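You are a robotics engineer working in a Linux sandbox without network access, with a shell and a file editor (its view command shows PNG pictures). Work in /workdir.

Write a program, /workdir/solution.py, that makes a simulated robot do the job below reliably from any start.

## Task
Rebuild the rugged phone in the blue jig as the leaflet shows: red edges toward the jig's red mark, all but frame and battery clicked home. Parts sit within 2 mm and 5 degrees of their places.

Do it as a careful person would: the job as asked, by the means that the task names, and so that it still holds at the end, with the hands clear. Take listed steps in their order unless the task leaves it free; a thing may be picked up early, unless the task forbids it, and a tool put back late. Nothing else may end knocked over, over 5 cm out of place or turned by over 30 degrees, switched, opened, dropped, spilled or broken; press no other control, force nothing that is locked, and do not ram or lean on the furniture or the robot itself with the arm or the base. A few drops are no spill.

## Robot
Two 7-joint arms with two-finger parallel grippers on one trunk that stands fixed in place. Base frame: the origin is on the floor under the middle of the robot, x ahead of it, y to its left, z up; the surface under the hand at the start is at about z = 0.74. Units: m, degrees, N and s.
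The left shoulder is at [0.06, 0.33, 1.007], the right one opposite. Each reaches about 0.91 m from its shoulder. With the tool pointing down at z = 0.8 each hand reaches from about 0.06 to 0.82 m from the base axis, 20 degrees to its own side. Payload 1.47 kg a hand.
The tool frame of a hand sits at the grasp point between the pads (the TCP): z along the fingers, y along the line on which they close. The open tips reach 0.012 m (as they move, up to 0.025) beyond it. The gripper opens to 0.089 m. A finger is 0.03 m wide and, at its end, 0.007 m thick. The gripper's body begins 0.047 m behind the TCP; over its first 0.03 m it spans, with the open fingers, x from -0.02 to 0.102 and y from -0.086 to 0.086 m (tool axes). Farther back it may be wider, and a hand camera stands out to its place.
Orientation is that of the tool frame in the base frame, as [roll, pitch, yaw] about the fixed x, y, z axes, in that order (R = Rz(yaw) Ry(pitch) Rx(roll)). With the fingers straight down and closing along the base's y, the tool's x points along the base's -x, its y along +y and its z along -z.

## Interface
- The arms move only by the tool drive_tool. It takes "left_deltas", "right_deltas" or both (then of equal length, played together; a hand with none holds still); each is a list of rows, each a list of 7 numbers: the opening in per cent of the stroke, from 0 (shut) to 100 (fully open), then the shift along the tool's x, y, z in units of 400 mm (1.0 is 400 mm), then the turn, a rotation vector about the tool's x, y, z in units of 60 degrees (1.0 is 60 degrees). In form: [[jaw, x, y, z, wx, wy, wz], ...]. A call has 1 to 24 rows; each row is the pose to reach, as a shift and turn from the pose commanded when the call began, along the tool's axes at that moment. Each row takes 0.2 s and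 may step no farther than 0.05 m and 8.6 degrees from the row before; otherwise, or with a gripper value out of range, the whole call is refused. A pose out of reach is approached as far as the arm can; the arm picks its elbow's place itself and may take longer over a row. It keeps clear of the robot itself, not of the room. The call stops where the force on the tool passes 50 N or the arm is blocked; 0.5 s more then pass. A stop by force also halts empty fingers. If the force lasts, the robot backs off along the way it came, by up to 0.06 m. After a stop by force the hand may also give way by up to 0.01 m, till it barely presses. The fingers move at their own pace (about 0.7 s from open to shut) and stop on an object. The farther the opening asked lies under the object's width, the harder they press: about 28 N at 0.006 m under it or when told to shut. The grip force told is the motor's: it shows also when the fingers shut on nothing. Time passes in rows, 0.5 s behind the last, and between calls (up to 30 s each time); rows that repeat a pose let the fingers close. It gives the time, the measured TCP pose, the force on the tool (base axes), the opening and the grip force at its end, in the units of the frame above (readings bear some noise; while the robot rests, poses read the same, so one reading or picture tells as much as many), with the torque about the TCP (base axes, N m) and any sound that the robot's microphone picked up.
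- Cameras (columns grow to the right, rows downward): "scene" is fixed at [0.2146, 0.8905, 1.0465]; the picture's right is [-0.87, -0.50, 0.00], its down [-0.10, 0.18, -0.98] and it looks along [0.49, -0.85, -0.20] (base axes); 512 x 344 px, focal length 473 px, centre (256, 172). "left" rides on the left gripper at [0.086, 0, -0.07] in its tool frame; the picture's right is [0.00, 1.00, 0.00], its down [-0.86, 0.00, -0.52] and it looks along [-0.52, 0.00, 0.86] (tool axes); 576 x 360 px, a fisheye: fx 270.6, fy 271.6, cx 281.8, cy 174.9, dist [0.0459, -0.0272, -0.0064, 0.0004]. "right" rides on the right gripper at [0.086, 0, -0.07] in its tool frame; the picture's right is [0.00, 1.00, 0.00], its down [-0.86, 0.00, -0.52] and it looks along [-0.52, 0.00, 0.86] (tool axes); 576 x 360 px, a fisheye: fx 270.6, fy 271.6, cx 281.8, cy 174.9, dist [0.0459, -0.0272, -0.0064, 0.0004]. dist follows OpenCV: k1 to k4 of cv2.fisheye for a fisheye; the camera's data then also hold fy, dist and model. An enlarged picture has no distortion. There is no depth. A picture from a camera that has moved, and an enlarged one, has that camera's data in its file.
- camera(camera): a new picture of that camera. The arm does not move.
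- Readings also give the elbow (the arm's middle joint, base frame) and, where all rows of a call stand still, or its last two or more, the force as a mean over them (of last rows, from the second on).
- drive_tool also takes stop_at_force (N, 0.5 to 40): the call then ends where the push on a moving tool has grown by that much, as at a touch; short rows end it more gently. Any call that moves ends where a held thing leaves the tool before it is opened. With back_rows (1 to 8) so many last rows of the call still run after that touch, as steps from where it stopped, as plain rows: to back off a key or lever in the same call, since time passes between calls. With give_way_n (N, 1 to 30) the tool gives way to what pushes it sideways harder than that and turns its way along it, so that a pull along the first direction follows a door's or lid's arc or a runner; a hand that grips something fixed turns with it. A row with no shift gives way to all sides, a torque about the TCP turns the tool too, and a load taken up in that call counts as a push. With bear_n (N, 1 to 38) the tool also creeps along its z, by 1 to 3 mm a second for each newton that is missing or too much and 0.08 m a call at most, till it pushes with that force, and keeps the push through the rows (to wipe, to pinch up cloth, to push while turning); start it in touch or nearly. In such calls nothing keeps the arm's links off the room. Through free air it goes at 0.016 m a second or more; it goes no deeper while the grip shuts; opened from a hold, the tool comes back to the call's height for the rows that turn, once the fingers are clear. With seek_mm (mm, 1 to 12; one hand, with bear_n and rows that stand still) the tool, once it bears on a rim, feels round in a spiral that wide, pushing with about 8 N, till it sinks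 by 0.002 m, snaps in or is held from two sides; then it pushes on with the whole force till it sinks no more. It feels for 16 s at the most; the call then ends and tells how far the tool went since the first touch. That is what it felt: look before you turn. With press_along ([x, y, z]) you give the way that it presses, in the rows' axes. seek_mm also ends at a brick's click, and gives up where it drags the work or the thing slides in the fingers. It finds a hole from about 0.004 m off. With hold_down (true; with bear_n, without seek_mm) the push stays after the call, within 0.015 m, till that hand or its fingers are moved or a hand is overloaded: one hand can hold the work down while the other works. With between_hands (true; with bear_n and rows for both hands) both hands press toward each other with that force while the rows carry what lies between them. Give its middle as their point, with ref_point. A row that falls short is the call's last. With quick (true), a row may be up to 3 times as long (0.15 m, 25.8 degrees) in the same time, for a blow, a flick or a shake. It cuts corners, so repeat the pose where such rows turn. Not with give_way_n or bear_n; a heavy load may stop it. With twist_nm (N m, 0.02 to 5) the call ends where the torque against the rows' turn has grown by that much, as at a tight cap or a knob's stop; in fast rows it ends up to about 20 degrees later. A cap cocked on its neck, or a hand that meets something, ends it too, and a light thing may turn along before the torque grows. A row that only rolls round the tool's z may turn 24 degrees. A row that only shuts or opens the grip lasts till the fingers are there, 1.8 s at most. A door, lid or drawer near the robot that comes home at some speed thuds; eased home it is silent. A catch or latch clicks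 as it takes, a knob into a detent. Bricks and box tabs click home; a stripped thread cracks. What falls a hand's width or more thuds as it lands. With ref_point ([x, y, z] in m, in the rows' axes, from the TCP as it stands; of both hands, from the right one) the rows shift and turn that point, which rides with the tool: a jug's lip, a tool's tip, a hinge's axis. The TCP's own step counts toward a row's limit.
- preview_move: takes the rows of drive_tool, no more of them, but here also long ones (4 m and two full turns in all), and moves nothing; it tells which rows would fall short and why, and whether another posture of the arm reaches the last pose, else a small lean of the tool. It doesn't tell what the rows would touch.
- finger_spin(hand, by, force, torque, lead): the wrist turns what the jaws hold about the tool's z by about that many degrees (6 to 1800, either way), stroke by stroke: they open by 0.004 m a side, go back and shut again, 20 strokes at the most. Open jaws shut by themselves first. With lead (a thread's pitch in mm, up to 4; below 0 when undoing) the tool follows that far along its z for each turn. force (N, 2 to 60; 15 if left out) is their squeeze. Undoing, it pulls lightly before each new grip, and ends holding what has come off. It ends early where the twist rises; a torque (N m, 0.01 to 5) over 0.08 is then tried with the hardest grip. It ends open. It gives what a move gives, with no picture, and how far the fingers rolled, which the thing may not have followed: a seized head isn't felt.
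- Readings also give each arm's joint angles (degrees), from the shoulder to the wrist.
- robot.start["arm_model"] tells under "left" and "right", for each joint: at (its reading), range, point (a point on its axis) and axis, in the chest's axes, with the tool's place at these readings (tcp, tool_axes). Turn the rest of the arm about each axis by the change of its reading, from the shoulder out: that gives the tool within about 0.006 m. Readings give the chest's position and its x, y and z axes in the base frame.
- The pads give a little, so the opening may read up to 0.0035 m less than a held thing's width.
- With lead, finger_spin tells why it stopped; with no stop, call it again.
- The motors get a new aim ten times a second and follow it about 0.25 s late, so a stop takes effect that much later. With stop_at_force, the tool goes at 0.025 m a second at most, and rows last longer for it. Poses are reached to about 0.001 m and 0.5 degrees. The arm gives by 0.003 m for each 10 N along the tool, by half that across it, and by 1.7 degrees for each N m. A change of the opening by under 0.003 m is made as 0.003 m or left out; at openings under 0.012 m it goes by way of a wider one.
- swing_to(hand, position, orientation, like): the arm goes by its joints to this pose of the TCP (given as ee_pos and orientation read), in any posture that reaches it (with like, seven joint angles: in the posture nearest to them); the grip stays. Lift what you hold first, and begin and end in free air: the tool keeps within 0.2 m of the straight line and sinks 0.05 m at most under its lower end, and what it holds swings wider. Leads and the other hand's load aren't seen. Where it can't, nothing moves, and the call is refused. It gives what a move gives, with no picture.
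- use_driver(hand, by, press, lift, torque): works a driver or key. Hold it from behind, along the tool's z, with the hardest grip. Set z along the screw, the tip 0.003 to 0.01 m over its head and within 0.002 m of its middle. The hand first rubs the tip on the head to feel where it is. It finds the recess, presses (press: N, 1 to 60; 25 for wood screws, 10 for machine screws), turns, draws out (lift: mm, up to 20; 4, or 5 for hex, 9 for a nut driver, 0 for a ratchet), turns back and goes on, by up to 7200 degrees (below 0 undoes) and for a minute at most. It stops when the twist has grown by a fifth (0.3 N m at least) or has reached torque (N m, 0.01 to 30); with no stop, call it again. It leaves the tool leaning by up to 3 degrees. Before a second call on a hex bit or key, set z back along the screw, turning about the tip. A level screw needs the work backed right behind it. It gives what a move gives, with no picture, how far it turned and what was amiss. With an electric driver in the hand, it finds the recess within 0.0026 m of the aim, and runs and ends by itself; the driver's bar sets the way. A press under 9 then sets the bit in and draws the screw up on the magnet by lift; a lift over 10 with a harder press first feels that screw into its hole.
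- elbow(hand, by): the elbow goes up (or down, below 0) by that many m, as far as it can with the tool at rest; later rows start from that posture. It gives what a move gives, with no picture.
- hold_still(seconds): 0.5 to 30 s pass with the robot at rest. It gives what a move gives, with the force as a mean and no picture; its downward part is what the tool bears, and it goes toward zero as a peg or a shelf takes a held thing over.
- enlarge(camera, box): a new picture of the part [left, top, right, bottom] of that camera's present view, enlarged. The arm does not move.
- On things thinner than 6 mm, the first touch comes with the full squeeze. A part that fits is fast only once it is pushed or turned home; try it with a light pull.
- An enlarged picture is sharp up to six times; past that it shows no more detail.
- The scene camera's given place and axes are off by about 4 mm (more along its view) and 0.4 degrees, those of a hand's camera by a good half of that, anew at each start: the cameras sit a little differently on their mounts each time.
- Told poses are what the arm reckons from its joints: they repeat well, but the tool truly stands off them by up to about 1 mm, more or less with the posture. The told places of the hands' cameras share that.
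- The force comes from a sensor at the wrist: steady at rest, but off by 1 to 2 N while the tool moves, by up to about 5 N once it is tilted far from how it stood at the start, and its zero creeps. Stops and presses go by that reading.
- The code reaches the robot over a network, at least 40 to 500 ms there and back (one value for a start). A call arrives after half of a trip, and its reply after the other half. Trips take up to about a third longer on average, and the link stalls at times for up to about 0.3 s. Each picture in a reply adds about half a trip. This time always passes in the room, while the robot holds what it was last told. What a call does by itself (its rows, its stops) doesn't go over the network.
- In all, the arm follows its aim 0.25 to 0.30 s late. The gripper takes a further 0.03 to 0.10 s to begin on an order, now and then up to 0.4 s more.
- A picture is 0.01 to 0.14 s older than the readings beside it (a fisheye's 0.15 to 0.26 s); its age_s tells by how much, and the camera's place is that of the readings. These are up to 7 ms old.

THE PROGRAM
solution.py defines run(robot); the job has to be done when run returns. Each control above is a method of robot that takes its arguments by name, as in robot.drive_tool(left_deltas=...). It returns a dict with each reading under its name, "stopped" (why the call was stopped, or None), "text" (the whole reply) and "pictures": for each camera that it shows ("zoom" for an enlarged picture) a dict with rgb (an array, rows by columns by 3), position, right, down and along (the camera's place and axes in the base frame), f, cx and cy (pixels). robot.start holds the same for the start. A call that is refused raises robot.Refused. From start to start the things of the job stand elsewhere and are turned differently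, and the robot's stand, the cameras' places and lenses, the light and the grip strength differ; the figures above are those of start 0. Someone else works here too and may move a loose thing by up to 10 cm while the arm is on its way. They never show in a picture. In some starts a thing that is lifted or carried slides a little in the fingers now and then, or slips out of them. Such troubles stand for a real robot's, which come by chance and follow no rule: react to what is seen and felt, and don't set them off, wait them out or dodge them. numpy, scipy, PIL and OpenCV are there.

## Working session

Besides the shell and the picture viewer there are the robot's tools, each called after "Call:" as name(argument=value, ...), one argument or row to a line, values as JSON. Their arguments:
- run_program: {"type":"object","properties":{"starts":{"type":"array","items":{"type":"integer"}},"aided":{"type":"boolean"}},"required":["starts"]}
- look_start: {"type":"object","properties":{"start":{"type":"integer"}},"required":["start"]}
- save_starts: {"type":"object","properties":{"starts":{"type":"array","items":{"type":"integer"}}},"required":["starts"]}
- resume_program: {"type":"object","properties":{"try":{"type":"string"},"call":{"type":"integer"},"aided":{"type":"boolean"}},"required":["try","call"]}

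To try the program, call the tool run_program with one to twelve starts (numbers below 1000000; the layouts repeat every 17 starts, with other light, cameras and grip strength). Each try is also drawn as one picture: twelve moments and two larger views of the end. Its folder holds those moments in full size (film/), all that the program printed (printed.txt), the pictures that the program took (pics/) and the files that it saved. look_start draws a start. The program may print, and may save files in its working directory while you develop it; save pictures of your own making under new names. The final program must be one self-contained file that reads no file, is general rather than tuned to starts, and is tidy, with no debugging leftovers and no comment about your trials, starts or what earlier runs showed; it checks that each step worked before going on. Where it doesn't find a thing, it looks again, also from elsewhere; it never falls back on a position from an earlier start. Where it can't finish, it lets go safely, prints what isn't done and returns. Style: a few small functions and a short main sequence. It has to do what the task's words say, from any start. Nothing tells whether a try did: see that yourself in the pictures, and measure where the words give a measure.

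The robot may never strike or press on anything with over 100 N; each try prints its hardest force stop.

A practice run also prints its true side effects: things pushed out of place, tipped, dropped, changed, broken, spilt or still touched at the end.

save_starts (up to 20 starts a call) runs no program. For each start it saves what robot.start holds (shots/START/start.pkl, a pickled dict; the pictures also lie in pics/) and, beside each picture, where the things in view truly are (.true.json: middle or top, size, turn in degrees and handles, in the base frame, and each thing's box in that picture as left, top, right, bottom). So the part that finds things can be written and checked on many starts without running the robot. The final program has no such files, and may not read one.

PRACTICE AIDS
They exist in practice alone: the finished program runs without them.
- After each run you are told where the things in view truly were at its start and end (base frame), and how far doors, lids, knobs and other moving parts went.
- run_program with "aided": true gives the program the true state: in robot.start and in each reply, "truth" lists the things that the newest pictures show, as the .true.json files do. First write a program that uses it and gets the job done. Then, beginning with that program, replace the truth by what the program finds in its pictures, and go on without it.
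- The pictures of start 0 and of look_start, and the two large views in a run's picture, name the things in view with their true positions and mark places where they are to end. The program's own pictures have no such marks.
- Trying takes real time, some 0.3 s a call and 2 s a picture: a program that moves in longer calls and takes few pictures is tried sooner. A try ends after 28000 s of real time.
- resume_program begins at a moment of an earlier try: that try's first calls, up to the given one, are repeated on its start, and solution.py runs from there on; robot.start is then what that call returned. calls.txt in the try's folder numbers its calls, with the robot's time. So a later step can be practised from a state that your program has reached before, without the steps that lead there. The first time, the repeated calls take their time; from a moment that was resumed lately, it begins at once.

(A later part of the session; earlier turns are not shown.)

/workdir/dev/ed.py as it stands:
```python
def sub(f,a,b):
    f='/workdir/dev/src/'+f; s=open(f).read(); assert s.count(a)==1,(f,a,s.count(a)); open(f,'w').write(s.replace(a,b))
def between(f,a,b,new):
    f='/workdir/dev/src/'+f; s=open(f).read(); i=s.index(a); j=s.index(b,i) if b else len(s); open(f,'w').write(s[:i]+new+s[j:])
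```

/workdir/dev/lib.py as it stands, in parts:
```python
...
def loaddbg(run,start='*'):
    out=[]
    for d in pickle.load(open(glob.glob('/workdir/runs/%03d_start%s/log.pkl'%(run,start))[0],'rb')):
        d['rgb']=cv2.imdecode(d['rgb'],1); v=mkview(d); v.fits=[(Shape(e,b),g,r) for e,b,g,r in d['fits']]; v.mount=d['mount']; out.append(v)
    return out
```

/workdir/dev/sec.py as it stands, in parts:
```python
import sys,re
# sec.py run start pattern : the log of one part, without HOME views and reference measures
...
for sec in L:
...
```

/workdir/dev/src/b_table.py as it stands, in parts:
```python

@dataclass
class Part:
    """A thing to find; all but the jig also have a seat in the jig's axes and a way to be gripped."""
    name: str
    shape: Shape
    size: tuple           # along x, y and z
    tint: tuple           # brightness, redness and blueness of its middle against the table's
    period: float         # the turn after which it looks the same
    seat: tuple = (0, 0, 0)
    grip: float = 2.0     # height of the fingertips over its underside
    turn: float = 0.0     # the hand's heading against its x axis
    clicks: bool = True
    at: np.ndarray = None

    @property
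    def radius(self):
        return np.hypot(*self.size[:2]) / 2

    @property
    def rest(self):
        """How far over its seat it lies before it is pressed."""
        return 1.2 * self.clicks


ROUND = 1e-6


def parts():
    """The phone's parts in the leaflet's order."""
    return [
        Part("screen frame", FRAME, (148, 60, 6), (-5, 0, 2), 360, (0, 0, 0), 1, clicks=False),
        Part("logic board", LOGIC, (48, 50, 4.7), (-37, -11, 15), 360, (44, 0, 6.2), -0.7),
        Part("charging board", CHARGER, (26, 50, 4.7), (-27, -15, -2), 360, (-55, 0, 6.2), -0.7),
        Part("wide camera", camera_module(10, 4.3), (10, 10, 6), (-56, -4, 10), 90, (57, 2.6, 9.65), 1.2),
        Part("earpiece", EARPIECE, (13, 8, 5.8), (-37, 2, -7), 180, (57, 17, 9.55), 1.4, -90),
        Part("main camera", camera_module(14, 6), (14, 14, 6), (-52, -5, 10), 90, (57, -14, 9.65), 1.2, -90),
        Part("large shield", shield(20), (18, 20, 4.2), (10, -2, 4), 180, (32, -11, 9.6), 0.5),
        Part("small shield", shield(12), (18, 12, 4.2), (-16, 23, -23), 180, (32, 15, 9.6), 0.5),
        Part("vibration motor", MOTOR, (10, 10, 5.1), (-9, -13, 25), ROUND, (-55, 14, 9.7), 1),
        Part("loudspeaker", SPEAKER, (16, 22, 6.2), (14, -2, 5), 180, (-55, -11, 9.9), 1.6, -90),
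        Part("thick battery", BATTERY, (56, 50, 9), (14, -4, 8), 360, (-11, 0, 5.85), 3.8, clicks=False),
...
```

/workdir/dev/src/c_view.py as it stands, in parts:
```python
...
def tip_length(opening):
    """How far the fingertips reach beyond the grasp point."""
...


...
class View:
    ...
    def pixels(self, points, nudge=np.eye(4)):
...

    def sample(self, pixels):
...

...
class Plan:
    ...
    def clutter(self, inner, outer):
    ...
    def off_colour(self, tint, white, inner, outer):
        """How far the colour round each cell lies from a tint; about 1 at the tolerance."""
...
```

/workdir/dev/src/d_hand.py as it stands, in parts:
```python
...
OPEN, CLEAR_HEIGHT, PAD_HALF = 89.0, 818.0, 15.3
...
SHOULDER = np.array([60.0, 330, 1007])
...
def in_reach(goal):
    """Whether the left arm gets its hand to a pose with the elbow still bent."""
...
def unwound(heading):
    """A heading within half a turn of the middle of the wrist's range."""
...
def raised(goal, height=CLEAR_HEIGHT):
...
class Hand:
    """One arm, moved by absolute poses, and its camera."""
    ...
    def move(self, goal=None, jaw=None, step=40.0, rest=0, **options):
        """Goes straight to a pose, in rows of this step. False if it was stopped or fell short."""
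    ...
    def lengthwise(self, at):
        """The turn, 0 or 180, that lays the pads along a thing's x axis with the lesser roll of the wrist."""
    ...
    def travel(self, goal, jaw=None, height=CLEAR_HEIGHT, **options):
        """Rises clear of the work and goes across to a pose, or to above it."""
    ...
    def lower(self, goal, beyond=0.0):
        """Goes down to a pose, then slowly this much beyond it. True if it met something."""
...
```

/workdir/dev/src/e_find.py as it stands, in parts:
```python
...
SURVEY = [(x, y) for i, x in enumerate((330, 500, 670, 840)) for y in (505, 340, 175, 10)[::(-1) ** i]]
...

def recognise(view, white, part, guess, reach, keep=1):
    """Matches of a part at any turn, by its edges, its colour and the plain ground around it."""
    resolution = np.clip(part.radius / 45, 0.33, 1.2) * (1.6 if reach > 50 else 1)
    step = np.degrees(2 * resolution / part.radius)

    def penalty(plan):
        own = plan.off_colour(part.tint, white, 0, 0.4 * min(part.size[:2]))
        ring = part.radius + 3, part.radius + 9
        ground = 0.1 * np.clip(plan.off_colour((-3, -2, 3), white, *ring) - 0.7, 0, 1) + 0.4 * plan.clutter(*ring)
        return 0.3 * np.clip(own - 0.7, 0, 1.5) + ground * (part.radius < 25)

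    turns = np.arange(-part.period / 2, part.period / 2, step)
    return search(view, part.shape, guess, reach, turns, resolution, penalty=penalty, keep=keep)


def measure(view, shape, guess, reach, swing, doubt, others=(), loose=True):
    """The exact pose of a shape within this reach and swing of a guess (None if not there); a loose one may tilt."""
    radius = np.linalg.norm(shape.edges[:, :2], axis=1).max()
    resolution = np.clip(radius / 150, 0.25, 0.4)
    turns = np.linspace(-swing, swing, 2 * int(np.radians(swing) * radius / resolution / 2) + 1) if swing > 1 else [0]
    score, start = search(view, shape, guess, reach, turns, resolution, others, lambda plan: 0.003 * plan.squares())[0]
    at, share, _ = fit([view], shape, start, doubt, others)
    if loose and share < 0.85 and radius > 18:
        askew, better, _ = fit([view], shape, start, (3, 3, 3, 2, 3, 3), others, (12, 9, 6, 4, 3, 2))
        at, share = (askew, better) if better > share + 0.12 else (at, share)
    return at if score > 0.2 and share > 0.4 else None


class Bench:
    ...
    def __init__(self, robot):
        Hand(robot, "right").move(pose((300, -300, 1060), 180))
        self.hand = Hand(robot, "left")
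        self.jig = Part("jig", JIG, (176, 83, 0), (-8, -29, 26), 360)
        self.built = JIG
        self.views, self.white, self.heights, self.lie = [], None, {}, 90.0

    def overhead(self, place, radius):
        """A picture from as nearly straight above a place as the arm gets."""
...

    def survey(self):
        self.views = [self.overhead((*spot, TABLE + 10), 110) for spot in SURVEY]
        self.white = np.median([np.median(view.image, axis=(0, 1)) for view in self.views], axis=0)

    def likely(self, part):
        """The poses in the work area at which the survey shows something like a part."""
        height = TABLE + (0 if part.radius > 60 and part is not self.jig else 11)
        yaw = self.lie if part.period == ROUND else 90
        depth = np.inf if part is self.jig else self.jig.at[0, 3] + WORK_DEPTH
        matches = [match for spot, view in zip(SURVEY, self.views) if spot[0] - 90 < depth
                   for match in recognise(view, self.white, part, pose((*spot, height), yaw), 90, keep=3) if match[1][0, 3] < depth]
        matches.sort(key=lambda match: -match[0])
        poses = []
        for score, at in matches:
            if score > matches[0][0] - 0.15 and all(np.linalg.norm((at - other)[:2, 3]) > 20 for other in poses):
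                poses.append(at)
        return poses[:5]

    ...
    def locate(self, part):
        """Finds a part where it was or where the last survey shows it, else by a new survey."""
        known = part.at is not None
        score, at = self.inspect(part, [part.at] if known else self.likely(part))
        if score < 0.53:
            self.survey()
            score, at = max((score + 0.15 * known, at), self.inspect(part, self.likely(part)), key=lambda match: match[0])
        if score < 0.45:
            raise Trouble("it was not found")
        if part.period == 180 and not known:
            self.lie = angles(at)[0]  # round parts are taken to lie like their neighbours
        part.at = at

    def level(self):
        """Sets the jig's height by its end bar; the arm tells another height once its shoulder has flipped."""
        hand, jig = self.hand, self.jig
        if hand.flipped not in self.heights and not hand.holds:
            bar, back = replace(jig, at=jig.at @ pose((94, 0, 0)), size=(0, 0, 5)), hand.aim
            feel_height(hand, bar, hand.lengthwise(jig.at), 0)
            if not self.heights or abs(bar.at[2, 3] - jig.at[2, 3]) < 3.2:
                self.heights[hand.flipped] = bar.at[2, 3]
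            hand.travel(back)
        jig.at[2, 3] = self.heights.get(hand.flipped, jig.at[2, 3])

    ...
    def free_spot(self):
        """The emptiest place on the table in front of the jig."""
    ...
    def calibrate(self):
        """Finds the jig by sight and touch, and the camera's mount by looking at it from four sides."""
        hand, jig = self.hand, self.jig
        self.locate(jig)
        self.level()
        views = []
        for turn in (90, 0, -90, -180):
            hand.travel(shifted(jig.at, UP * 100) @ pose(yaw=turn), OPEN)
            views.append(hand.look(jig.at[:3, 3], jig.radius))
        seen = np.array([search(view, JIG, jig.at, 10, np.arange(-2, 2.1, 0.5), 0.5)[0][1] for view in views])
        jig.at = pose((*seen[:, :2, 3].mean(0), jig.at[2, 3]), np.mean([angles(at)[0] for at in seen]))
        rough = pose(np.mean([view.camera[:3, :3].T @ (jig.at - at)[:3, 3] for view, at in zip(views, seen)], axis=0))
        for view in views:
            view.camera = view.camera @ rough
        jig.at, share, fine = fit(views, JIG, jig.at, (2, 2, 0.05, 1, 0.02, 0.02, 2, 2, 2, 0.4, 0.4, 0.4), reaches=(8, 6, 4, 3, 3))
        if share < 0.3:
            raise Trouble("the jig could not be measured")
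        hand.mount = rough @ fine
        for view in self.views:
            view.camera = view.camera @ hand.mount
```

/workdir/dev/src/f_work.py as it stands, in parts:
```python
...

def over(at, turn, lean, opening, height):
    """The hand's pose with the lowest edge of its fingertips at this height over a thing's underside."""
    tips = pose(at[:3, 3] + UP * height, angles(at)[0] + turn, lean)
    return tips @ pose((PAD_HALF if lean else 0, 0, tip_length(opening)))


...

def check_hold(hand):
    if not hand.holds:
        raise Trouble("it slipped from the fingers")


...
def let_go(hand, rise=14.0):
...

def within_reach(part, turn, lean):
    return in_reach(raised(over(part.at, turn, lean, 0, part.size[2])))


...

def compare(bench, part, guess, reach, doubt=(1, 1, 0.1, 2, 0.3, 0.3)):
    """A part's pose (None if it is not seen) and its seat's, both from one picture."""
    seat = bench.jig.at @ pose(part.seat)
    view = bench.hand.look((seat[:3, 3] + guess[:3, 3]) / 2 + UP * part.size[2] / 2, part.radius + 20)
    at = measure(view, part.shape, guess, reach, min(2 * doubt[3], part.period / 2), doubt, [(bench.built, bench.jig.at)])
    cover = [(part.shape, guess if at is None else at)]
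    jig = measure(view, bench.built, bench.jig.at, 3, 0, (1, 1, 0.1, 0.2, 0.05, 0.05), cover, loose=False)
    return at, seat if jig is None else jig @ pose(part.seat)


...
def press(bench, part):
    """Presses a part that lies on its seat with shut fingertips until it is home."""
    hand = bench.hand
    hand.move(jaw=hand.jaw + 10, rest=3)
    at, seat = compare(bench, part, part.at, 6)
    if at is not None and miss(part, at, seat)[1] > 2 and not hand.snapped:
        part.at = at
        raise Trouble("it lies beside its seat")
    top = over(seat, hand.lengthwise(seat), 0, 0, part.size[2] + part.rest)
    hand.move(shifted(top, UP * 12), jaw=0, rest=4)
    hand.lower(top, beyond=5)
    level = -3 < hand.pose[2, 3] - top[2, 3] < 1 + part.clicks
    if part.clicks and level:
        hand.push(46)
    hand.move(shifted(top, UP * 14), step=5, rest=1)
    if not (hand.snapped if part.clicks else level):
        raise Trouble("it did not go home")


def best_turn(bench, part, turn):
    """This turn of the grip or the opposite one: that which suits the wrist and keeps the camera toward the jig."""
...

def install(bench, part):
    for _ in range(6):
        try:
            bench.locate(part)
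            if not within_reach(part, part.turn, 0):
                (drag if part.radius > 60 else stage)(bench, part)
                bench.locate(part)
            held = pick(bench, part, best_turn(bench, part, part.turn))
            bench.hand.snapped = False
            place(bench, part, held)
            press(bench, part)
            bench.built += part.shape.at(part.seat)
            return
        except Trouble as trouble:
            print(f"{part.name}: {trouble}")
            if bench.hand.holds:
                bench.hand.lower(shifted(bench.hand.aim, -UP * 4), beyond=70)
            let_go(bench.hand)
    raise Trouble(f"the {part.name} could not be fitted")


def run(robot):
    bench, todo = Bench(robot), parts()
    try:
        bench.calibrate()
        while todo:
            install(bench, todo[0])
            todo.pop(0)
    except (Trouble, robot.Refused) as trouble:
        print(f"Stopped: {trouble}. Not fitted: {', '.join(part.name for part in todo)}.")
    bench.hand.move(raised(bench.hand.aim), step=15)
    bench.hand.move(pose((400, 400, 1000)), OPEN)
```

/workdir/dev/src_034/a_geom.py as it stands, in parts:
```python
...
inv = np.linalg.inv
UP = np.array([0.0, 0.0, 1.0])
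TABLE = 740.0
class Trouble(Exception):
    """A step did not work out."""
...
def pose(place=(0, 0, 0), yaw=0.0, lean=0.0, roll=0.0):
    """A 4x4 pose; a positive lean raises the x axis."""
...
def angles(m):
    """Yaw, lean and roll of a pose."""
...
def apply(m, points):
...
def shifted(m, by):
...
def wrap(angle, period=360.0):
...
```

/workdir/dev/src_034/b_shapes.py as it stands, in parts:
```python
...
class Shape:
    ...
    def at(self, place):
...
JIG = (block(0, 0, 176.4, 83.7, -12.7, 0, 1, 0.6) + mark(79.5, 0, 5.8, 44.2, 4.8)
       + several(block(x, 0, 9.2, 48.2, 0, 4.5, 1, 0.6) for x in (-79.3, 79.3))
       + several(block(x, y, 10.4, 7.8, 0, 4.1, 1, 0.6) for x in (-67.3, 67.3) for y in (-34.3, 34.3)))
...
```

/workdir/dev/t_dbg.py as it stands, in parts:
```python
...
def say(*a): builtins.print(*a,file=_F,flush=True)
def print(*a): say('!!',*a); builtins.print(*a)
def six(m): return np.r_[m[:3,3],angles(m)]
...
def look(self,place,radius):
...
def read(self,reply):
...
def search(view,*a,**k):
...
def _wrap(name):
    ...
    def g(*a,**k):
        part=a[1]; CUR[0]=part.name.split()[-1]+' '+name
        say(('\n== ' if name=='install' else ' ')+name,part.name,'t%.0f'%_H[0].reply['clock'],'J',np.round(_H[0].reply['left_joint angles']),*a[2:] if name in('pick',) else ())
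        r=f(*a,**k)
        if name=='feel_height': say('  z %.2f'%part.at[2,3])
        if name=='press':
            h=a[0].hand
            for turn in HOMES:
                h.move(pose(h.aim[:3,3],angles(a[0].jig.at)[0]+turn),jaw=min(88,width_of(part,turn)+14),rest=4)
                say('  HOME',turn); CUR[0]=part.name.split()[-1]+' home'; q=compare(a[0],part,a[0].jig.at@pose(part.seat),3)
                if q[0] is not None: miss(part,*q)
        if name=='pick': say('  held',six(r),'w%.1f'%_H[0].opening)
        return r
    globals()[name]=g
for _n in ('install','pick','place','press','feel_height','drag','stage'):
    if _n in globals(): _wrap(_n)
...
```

```bash
cd /workdir/runs; for d in 036*; do echo "$d"; grep -E '!!|DROP \[|heights' $d/dbg.txt | grep -v ': DROP' | sed 's/  */ /g' | cut -c1-110; done
```

```text
036_start0
 heights {False: np.float64(752.4999999999999)}
 DROP [ -6.58 -15.96 -0.7 -0.39 -0. -0. ]
!! screen frame: it is not where it was seen
!! screen frame: the fingers met something
!! screen frame: the fingers met something
!! screen frame: the fingers met something
!! screen frame: the fingers met something
!! Stopped: the screen frame could not be fitted. Not fitted: screen frame, logic board, charging board, wide 
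036_start10
 heights {False: np.float64(752.1999999999999)}
 DROP [-10.9 -66.97 -8. 3.02 -0. -0. ]
 DROP [-105.63 -20.12 -7.99 -0.78 -0. -0. ]
 heights {False: np.float64(752.1999999999999), True: np.float64(752.0)}
 DROP [ 57.82 -13.69 9.3 0.22 -0. -0. ]
!! main camera: it was not found
!! main camera: it was not found
!! main camera: it was not found
!! main camera: it was not found
!! main camera: it was not found
!! Stopped: the main camera could not be fitted. Not fitted: main camera, large shield, small shield, vibratio
036_start13
 heights {False: np.float64(753.0)}
 DROP [ 5.08 19.74 -0.7 31.12 -0.02 0.01]
 heights {False: np.float64(753.0), True: np.float64(751.1)}
 DROP [-55.1 -0.5 4.82 0.02 -0.02 0. ]
!! charging board: it was not gripped
!! charging board: the fingers met something
!! charging board: it was not gripped
!! charging board: the fingers met something
!! charging board: it was not gripped
!! Stopped: the charging board could not be fitted. Not fitted: charging board, wide camera, earpiece, main ca
036_start16
 heights {False: np.float64(751.9)}
 DROP [-6.07 48.4 -8. 66.34 0. -0.01]
 heights {False: np.float64(751.9), True: np.float64(752.3)}
 DROP [96.87 10.83 -7.98 -0.46 0.01 -0. ]
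 DROP [-33.03 -19.65 4.79 -0.16 0.01 -0. ]
 DROP [-167.4 -90.92 -8.04 0.14 0.01 -0. ]
 DROP [56.84 -5.49 19.06 -0.36 0.01 -0. ]
!! lens cover: it is not where it was seen
!! lens cover: it is not where it was seen
!! lens cover: it is not where it was seen
!! lens cover: it is not where it was seen
!! lens cover: it is not where it was seen
!! Stopped: the lens cover could not be fitted. Not fitted: lens cover, finger sensor, card hatch.
036_start3
 heights {False: np.float64(752.1999999999999)}
 DROP [ 8.42 1.11 4.8 1.07 0.01 -0. ]
 DROP [-54.85 0.53 4.79 -0.03 0.01 0. ]
!! charging board: it was not gripped
!! charging board: it was not gripped
!! charging board: the fingers met something
!! charging board: the fingers met something
!! charging board: it was not gripped
!! Stopped: the charging board could not be fitted. Not fitted: charging board, wide camera, earpiece, main ca
036_start7
 heights {False: np.float64(752.4999999999999)}
 DROP [ -1.7 -52.29 -8. -79.39 0.01 0.03]
 DROP [23.66 -0.84 4.81 -0.09 0.03 -0. ]
!! charging board: it did not go home
 DROP [-50.79 -0.99 4.77 -0.39 0.03 -0. ]
 heights {False: np.float64(752.4999999999999), True: np.float64(752.4)}
 DROP [80.49 -8.16 3.85 -0.49 0.03 -0. ]
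!! main camera: it was not found
!! main camera: it was not found
!! main camera: it was not found
!! main camera: it was not found
!! main camera: it was not found
!! Stopped: the main camera could not be fitted. Not fitted: main camera, large shield, small shield, vibratio
```

```bash
cd /workdir/dev; python sec.py 36 13 charging | cut -c1-130 | head -60; echo; python sec.py 36 16 lens | cut -c1-130 | head -36
```

```text
install charging board t369 J [-44. 45. 70. 119. -53. 56. -35.]
 rec all 0.57 [528. 33. 751. 89.]
 rec #53 0.65 [528. 33. 751. 90.]
 pick charging board t384 J [-63. 1. 101. 122. -34. 37. 61.] 0.0
 t398 [528. 33.4 778.9 90.2 0.2 0.3] F [0. 0.3 1.] w0.0 touch
 z 750.10
 t409 [525.4 115.6 780.2 90.2 0.2 0.3] F [-0.5 0.3 0.9] w0.0 touch
 z 751.10
 heights {False: np.float64(753.0), True: np.float64(751.1)}
 #54 measure [526.27 32.84 748.96 91.22 0.63 -0.3] d [-0.2 1.79 -1.14 1.15] 0.61 0.92
 held [-0.12 0. -22.25 0. -0. 0.] w50.4
 place charging board t422 J [-103. -44. 129. 106. 43. 53. 96.]
 DROP [-55.1 -0.5 4.82 0.02 -0.02 0.]
!! charging board: DROP
 rec #55 0.24 [533. 246. 756. 30.]
 rec all 0.39 [527. 228. 751. -57.] | 0.28 [507. 216. 751. 122.] | 0.28 [548. 240. 751. -61.]
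 rec #72 0.62 [526. 227. 751. -57.]
 rec #73 0.65 [526. 227. 751. -58.]
 rec #74 0.61 [526. 228. 751. -58.]
 pick charging board t498 J [-103. 29. 120. 136. -55. 40. 52.] 0.0
 t510 [526.6 227.1 788.2 -58. 0.1 -0.2] F [0. 0.5 0.8] w0.0 touch
 z 759.40
 #75 measure [528.03 226.91 759.36 -56.75 0.01 0.03] d [1.22 1.13 -0.04 1.39] 0.59 0.83
 t516 [527.6 226.3 782.3 -56.9 -0.3 -0.1] F [-0.5 0.6 1.9] w54.0 touch
 t518 [528.3 226.4 786.2 -57.1 -0.2 -0.3] F [0.2 0.6 0.4] w42.8 the held thing left the tool; the commanded pose is now the measur
!! charging board: it was not gripped
 rec #76 0.59 [527. 224. 759. -58.]
 pick charging board t525 J [-109. 29. 127. 140. -55. 39. 54.] 0.0
 t539 [527. 225. 787.2 -58.6 0.1 0.3] F [-0.2 0.2 0.8] w0.0 the force on the tool passed its limit at 50 N (the readings are from 
 z 758.40
 #77 measure [526.17 224.67 756.68 -59.54 -2.48 0.36] d [-0.54 -0.37 -1.72 -1.04] 0.56 0.84
 t545 [526.5 224.6 782. -59.6 0.1 0.3] F [-0.5 0.1 1.3] w54.0 touch
!! charging board: the fingers met something
 rec #78 0.60 [526. 225. 757. -59.]
 pick charging board t553 J [-112. 28. 130. 140. -53. 38. 53.] 0.0
 t566 [527.1 224.5 787. -58.7 -0. 0.3] F [0.1 0.5 0.7] w0.0 touch
 z 758.20
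 #79 measure [527.27 224.13 758.04 -59.53 -2.42 0.39] d [1.04 0.65 -0.12 -0.79] 0.55 0.83
 t573 [527.3 223.6 782. -59.7 0. 0.3] F [-0.2 0.1 1.2] w54.0 touch
 t575 [528.6 222.7 784.8 -59.7 0.1 0.5] F [0.1 0.2 6.9] w43.6
!! charging board: it was not gripped
 rec #80 0.55 [530. 225. 758. -59.]
 pick charging board t584 J [-115. 26. 133. 140. -50. 36. 51.] 0.0
 t597 [529.7 224.6 787. -58.6 0.1 0.] F [0.2 0. 0.6] w0.0 touch
 z 758.20
 #81 measure [529.68 225.51 756.84 -60.01 -2.47 0.41] d [-0.1 -0.02 -1.36 -1.28] 0.58 0.83
 t603 [530.3 225.6 782.5 -60.1 0.1 0.2] F [-0.4 0.2 1.9] w54.0 touch
!! charging board: the fingers met something
 rec #82 0.60 [530. 225. 757. -59.]
 pick charging board t611 J [-120. 24. 136. 140. -47. 34. 49.] 0.0
 t624 [529.8 224.1 787. -59.2 -0. 0.2] F [0.2 0.3 0.8] w0.0 touch
 z 758.20
 #83 measure [530.18 224.76 758.06 -60.08 -2.41 0.42] d [0.37 0.37 -0.12 -0.86] 0.60 0.85
 t631 [530.5 224.9 782.4 -60.1 -0. 0.2] F [-0.6 0.6 4.2] w54.0 touch
 t634 [532. 223.6 785.8 -60.3 0.3 0.3] F [-1.4 0.7 9.8] w43.2
!! charging board: it was not gripped
!! Stopped: the charging board could not be fitted. Not fitted: charging board, wide camera, earpiece, main camera, large shield, 
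real 611.4533109664917 cpu 98.322931262


install lens cover t1407 J [44. 17. -36. 128. 16. 39. -93.]
 rec all 0.77 [669. 412. 751. 90.]
 rec #151 0.82 [669. 412. 751. 89.]
 pick lens cover t1418 J [36. -0. -45. 126. 11. 24. -18.] 180.0
 t1432 [669.8 412.2 779.4 -91.1 0.1 -0.1] F [-0.3 -0.6 1.4] w0.0 touch
 z 751.20
 #152 measure [668.98 411.29 751.09 88.63 -0.03 0.] d [-0.74 0.27 -0.11 -0.13] 0.78 0.90
 held [-0.33 0. -25.11 -180. -0. 0.] w36.0
 place lens cover t1443 J [16. 44. -30. 90. 26. 53. -115.]
 DROP [56.84 -5.49 19.06 -0.36 0.01 -0.]
!! lens cover: DROP
 rec #153 0.07 [559. 347. 771. 59.]
 rec all 0.55 [577. 343. 751. 90.]
 rec #170 0.60 [577. 343. 751. 91.]
 pick lens cover t1509 J [4. -11. -5. 138. -0. 22. -2.] 180.0
 t1524 [578.3 342.9 777.4 -88.6 0.1 0.] F [0.1 -0.3 1.1] w0.0 touch
 z 749.20
 #171 measure FAILED 0.22 0.25
!! lens cover: it is not where it was seen
 rec #172 0.62 [577. 343. 749. 90.]
 pick lens cover t1537 J [6. -12. -8. 138. -1. 22. -1.] 180.0
 t1551 [577.4 342.9 777.8 -89.7 0.1 -0.2] F [0.1 -0.4 1.4] w0.0 touch
 z 749.60
 #173 measure FAILED 0.21 0.25
!! lens cover: it is not where it was seen
 rec #174 0.62 [578. 343. 750. 90.]
 pick lens cover t1564 J [6. -12. -8. 138. -2. 22. -1.] 180.0
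 t1578 [578.2 343.1 777.7 -90.6 0.1 -0.1] F [0.2 -1. 0.8] w0.0 touch
 z 749.50
 #175 measure FAILED 0.22 0.26
!! lens cover: it is not where it was seen
 rec #176 0.61 [578. 344. 749. 91.]
 pick lens cover t1591 J [8. -11. -9. 138. -3. 22. 0.] 180.0
 t1606 [578.4 343.7 777.5 -88.7 -0.1 0.] F [0.3 -0.8 1.1] w0.0 touch
 z 749.30
 #177 measure FAILED 0.22 0.25
```

```bash
cd /workdir/dev; cat > red.py <<'E'
from lib import *
import re,sys
P={p.name:p for p in parts()}; P['jig']=Part("jig", JIG, (176, 83, 0), (-8, -29, 26), 360)
def redness(view, part, at):
    strip = np.mgrid[0.36:0.55:24j, -0.25:0.25:9j, 1:2].T[0] * part.size
    colour = np.log(view.sample(view.pixels(apply(at, strip))) + 1)
    return (colour[..., 0] - colour[..., 1]).mean(0).max()
R={}
for d in sorted(glob.glob('/workdir/runs/03[46]_*')):
    run,s=re.match(r'.*/(\d+)_start(\d+)',d).groups(); V=loaddbg(int(run),s)
    for k,sec in enumerate(open(d+'/dbg.txt').read().split('\n== ')):
        name='jig' if k==0 else re.match(r'install (.*) t\d',sec).group(1); p=P[name]
        if p.period!=360: continue
        for m in re.finditer(r'rec #(\d+) ([-\d.]+) \[(.*?)\]',sec):
            q=np.array(m.group(3).split(),float); at=pose(q[:3],q[3]); v=V[int(m.group(1))]
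            if float(m.group(2))>0.45:
                a,b=redness(v,p,at),redness(v,p,at@pose(yaw=180)); R.setdefault(name,[]).append((a-b,a,b,float(m.group(2)),run,s))
for n,r in R.items():
    r.sort(); print(n,len(r),[ '%.2f %.2f %.2f s%.2f %s_%s'%x for x in r[:4]+r[-1:]])
E
python red.py
```

```text
jig 18 ['-0.64 0.03 0.67 s0.77 036_13', '0.63 0.66 0.03 s0.79 034_13', '0.64 0.66 0.02 s0.77 036_7', '0.64 0.69 0.04 s0.72 034_22', '0.70 0.70 0.01 s0.76 034_28']
screen frame 29 ['-0.05 -0.00 0.04 s0.47 034_21', '0.31 0.35 0.04 s0.81 034_19', '0.32 0.39 0.06 s0.79 034_32', '0.33 0.38 0.05 s0.82 036_7', '0.61 0.62 0.00 s0.71 036_13']
logic board 19 ['0.47 0.52 0.06 s0.68 034_31', '0.48 0.54 0.07 s0.64 034_19', '0.48 0.49 0.01 s0.63 034_17', '0.48 0.56 0.08 s0.63 034_20', '0.55 0.59 0.04 s0.62 034_28']
charging board 36 ['0.43 0.41 -0.02 s0.65 034_31', '0.45 0.49 0.04 s0.70 036_3', '0.46 0.45 -0.01 s0.64 034_19', '0.46 0.50 0.04 s0.66 036_3', '0.58 0.56 -0.01 s0.64 034_24']
thick battery 21 ['0.54 0.50 -0.04 s0.86 034_17', '0.55 0.56 0.01 s0.86 034_21', '0.57 0.60 0.03 s0.86 034_22', '0.58 0.57 -0.01 s0.86 034_24', '0.64 0.62 -0.02 s0.84 034_31']
back shell 20 ['0.29 0.37 0.08 s0.68 034_31', '0.37 0.47 0.10 s0.68 034_27', '0.40 0.50 0.10 s0.74 034_27', '0.44 0.53 0.10 s0.74 036_16', '0.57 0.65 0.09 s0.74 034_28']
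```

```bash
cd /workdir/dev; cp -r src src_036; cat > e1.py <<'E'
from ed import *
between('e_find.py','def recognise(','def measure(','''def shows_red(view, part, at):
    """Whether there is a red edge where a part at this pose has its own."""
    strip = np.mgrid[0.36:0.55:24j, -0.25:0.25:9j, 1:2].T[0] * part.size
    colour = np.log(view.sample(view.pixels(apply(at, strip))) + 1)
    return (colour[..., 0] - colour[..., 1]).mean(0).max() > 0.2


def recognise(view, white, part, guess, reach, keep=1):
    """Matches of a part at any turn, by its edges, its colours and the plain ground around it."""
    resolution = np.clip(part.radius / 45, 0.33, 1.2) * (1.6 if reach > 50 else 1)
    step = np.degrees(2 * resolution / part.radius)

    def penalty(plan):
        own = plan.off_colour(part.tint, white, 0, 0.4 * min(part.size[:2]))
        ring = part.radius + 3, part.radius + 9
        ground = 0.1 * np.clip(plan.off_colour((-3, -2, 3), white, *ring) - 0.7, 0, 1) + 0.4 * plan.clutter(*ring)
        return 0.3 * np.clip(own - 0.7, 0, 1.5) + ground * (part.radius < 25)

    def red_end_first(score, at):
        ends = [end for end in (at, at @ pose(yaw=180)) if shows_red(view, part, end)]
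        return (score, ends[0]) if ends else (score - 0.12, at)

    turns = np.arange(-part.period / 2, part.period / 2, step)
    matches = search(view, part.shape, guess, reach, turns, resolution, penalty=penalty, keep=keep)
    return [red_end_first(*match) for match in matches] if part.period == 360 else matches


''')
sub('e_find.py',"self.views, self.white, self.heights, self.lie = [], None, {}, 90.0","self.views, self.white, self.heights, self.lie, self.lost = {}, None, {}, 90.0, 0")
between('e_find.py','    def survey(self):','    def likely(','''    def survey(self):
        """Pictures of the whole table; from other places each time that a search has failed."""
        spots = np.add(SURVEY, (0, 45, -45)[self.lost % 3])
        self.views = {(x, y): self.overhead((x, y, TABLE + 10), 110) for x, y in spots}
        self.white = np.median([np.median(view.image, axis=(0, 1)) for view in self.views.values()], axis=0)

''')
sub('e_find.py',"for spot, view in zip(SURVEY, self.views) if","for spot, view in self.views.items() if")
sub('e_find.py',"height = TABLE + (0 if part.radius > 60 and part is not self.jig else 11)","height = TABLE + (12.5 if part is self.jig else 0 if part.long else 11)")
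sub('e_find.py',"""        if score < 0.45:
            raise""","""        self.lost = self.lost + 1 if score < 0.45 else 0
        if self.lost:
            raise""")
sub('e_find.py',"                self.heights[hand.flipped] = bar.at[2, 3]","                jig.at[2, 3] = self.heights[hand.flipped] = bar.at[2, 3]")
sub('e_find.py',"            feel_height(hand, bar, hand.lengthwise(jig.at), 0)","            feel_height(hand, bar, Grip(hand.lengthwise(jig.at)))")
sub('e_find.py',"""        self.locate(jig)
        self.level()
""","""        self.locate(jig)
""")
sub('e_find.py',"""for at in seen]))
""","""for at in seen]))
        self.level()
""")
sub('e_find.py',"""        for view in self.views:
            view.camera = view.camera @ hand.mount""","""        for view in self.views.values():
            view.camera = view.camera @ hand.mount""")
sub('b_table.py','''    @property
    def rest(self):''','''    @property
    def long(self):
        """Too long to be gripped by its ends."""
        return self.size[0] > 80

    @property
    def rest(self):''')
between('f_work.py','def over(','def check_hold(','''@dataclass
class Grip:
    """The hand's heading against a thing's x axis, its lean, and its shift along the pads."""
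    turn: float
    lean: float = 0.0
    shift: float = 0.0


def over(at, grip, opening, height):
    """The hand's pose with the lowest edge of its fingertips at this height over a thing's underside."""
    tips = pose(at[:3, 3] + UP * height, angles(at)[0] + grip.turn, grip.lean)
    return tips @ pose((PAD_HALF if grip.lean else grip.shift, 0, tip_length(opening)))


def feel_height(hand, part, grip, opening=0.0):
    """Touches a part's top, and corrects its height by that."""
    top = over(part.at, grip, opening, part.size[2])
    hand.travel(top, opening, stop_at_force=14)
    if not hand.lower(top, beyond=16):
        raise Trouble("its top was not felt")
    part.at = shifted(part.at, UP * (hand.pose[2, 3] - top[2, 3]))


def width_of(part, turn):
    return part.size[0 if round(turn / 90) % 2 else 1]


def pick(bench, part, grip, rough=False):
    """Grips and lifts a part; returns its pose in the hand. A rough grip also takes one that lies tilted."""
    hand, width = bench.hand, width_of(part, grip.turn)
    feel_height(hand, part, grip)
    bench.level()
    opening = width + (4.5 if part.at[2, 3] > bench.jig.at[2, 3] + 3 or part.long else 7)
    hand.move(over(part.at, grip, opening, part.size[2] + 12))
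    hand.move(jaw=opening + 8, rest=4)
    view = hand.look(part.at[:3, 3] + UP * part.size[2] / 2, part.radius + 10)
    at = measure(view, part.shape, part.at, 8, min(6, part.period / 2), (1, 1, 0.1, min(2, part.period), 0.1, 0.1))
    if at is None and not rough:
        raise Trouble("it is not where it was seen")
    part.at = at = part.at if at is None else at
    deep = over(at, grip, width, part.grip - (5 if rough else 2 if grip.lean else 0))
    hand.move(over(at, grip, width, part.size[2] + 3), opening, rest=3)
    if hand.lower(deep) and hand.pose[2, 3] > over(at, grip, width, part.grip + 2.4)[2, 3]:
        raise Trouble("the fingers met something")
    hand.move(raised(deep, hand.pose[2, 3] - 0.5 + rough), width - 7, rest=4)
    held = inv(hand.pose) @ at
    if abs(hand.opening - width) > (3.5 if rough else 1.8) or not hand.move(shifted(hand.aim, UP * 12), step=4):
        raise Trouble("it was not gripped")
    return pose(held[:3, 3] * [1, 0, 1], 0, -grip.lean) @ pose(yaw=-grip.turn)


''')
between('f_work.py','def within_reach(','def compare(','''def within_reach(part, grip):
    return in_reach(raised(over(part.at, grip, 0, part.size[2])))


def drag(bench, part, grip, way):
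    """Slides a part this way with the fingertips on its top."""
    hand = bench.hand
    feel_height(hand, part, grip, opening=24 * part.long)
    start = hand.aim
    hand.move(shifted(start, -UP * 3), step=1)
    hand.move(shifted(hand.aim, way), step=4)
    part.at = shifted(part.at, (hand.pose - start)[:3, 3] * [1, 1, 0])
    hand.move(shifted(hand.aim, UP * 15), step=5, rest=1)


def stage(bench, part, grip, rough=False):
    """Sets a small part down on a free spot near the robot."""
    spot = pose(bench.free_spot(), angles(part.at)[0])
    held = pick(bench, part, grip, rough)
    bench.hand.lower(shifted(carry(bench, part, held, spot), UP * 2), beyond=6)
    let_go(bench.hand)
    part.at = spot


def turn_toward(part, direction):
    """The square turn of the grip that heads most nearly this way."""
    return 90 * round(wrap(np.degrees(np.arctan2(direction[1], direction[0])) - angles(part.at)[0]) / 90)


def bring_near(bench, part, rough):
    """Fetches a part with a leaning hand to where the upright hand reaches it."""
    if part.long:
        way = np.zeros(3)
        while not within_reach(replace(part, at=shifted(part.at, way * 0.8)), Grip(0)):
            way[0] -= 5
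        drag(bench, part, Grip(-angles(part.at)[0], 30), way)
    else:
        grips = [Grip(turn_toward(part, part.at[:3, 3] - SHOULDER), lean) for lean in (20, 26, 32, 38, 44)]
        stage(bench, part, next((grip for grip in grips if within_reach(part, grip)), grips[-1]), rough)


def loosen(bench, part, tries):
    """Gets a part out of a place where it can't be gripped as usual; in another way at each try."""
    jig = bench.jig
    place = apply(inv(jig.at), part.at[:3, 3])
    axis = np.argmax(abs(place[:2]) - np.divide(jig.size[:2], 2))
    away = jig.at[:3, axis] * np.sign(place[axis])
    turn = turn_toward(part, away) + 90 * (tries % 3 == 1)
    shift = max(0.0, PAD_HALF + 2 - width_of(part, turn + 90) / 2) * (place[2] < -2) * (tries % 3 != 1)
    grip = Grip(best_turn(bench, part, turn))
    grip.shift = shift if grip.turn == turn else -shift
    if part.long or tries % 3 == 2:
        drag(bench, part, grip, apply(pose(yaw=90 * (tries // 3)), 22 * away))
    else:
        stage(bench, part, grip, rough=True)


''')
sub('f_work.py',"top = over(seat, hand.lengthwise(seat), 0, 0, part.size[2] + part.rest)","top = over(seat, Grip(hand.lengthwise(seat)), 0, part.size[2] + part.rest)")
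between('f_work.py','def install(','def run(','''def fetch(bench, part, misses):
    """Finds and picks a part; one that is out of reach, or was missed twice, is moved first."""
    bench.locate(part)
    if not within_reach(part, Grip(part.turn)):
        bring_near(bench, part, rough=misses > 1)
        bench.locate(part)
    elif misses > 1:
        loosen(bench, part, misses - 2)
        bench.locate(part)
    return pick(bench, part, Grip(best_turn(bench, part, part.turn)))


def install(bench, part):
    hand, misses = bench.hand, 0
    for _ in range(12):
        held = None
        try:
            held = fetch(bench, part, misses)
            hand.snapped = False
            place(bench, part, held)
            press(bench, part)
            bench.built += part.shape.at(part.seat)
            return
        except Trouble as trouble:
            print(f"{part.name}: {trouble}")
            misses = misses + (not bench.lost) if held is None else 0
            if hand.holds:
                hand.lower(shifted(hand.aim, -UP * 4), beyond=70)
            let_go(hand)
            if bench.lost > 2:
                break
    raise Trouble(f"the {part.name} could not be fitted")


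''')
E
python e1.py
cat > t_drop.py <<'E'


import random
_rng=random.Random(); _done=set(); _DROP=[None]
_row=Hand.row
def row(self,goal):
    if _DROP[0] is not None and np.linalg.norm(goal[:2,3]-_DROP[0][0])<=_DROP[0][1]:
        _DROP[1:]=[goal]; self.jaw=self.opening+5; _DROP[0]=None
    return _row(self,goal)
Hand.row=row
_carry=carry
def carry(bench,part,held,goal):
    h=bench.hand
    if not _done: _rng.seed(int(bench.white[0]*1000)); _done.add(0)
    if part.name not in _done:
        _done.add(part.name); there=goal@inv(held); d=np.linalg.norm((there-h.aim)[:2,3]); f=_rng.uniform(0,d)
        clear=bench.jig.at[2,3]+max(19,bench.built.boxes[:,1,2].max()+9); hz=clear+(there-goal)[2,3]
        h.move(raised(h.aim,hz),step=15); k=min(1,max(0,1-(f-25)/d)); a=h.aim
        yaw=h.heading+k*(unwound(angles(there)[0])-h.heading)
        _DROP[:]=[(there[:2,3].copy(),f)]; h.move(pose((*(a[:2,3]+k*(there-a)[:2,3]),hz),yaw,angles(there)[1]),step=CARRY)
        if _DROP[0] is not None: _DROP[:]=[None,h.pose]; h.move(jaw=h.opening+5,rest=2)
        part.at=bench.ground(_DROP[1]@held); say('  DROP',six(inv(bench.jig.at)@part.at))
        raise Trouble('DROP')
    return _carry(bench,part,held,goal)
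CARRY=25
def print(*a):
    say('!!',*a)
    if 'DROP' not in a[0]: builtins.print(*a)
_inst=install
def install(bench,part):
    try: _inst(bench,part)
    except Trouble:
        say('!! GIVEN UP',part.name); bench.lost=0
        if part.radius>25: raise
E
sed -i "s/for _n in ('install','pick','place','press','feel_height','drag','stage')/for _n in ('install','pick','place','press','feel_height','drag','stage','loosen')/; s/if name in('pick',)/if name in('pick','loosen','drag')/" t_dbg.py; ./mk.sh t_dbg.py t_drop.py; grep -n "radius > 60" src/*
```

```text
(no output)
```

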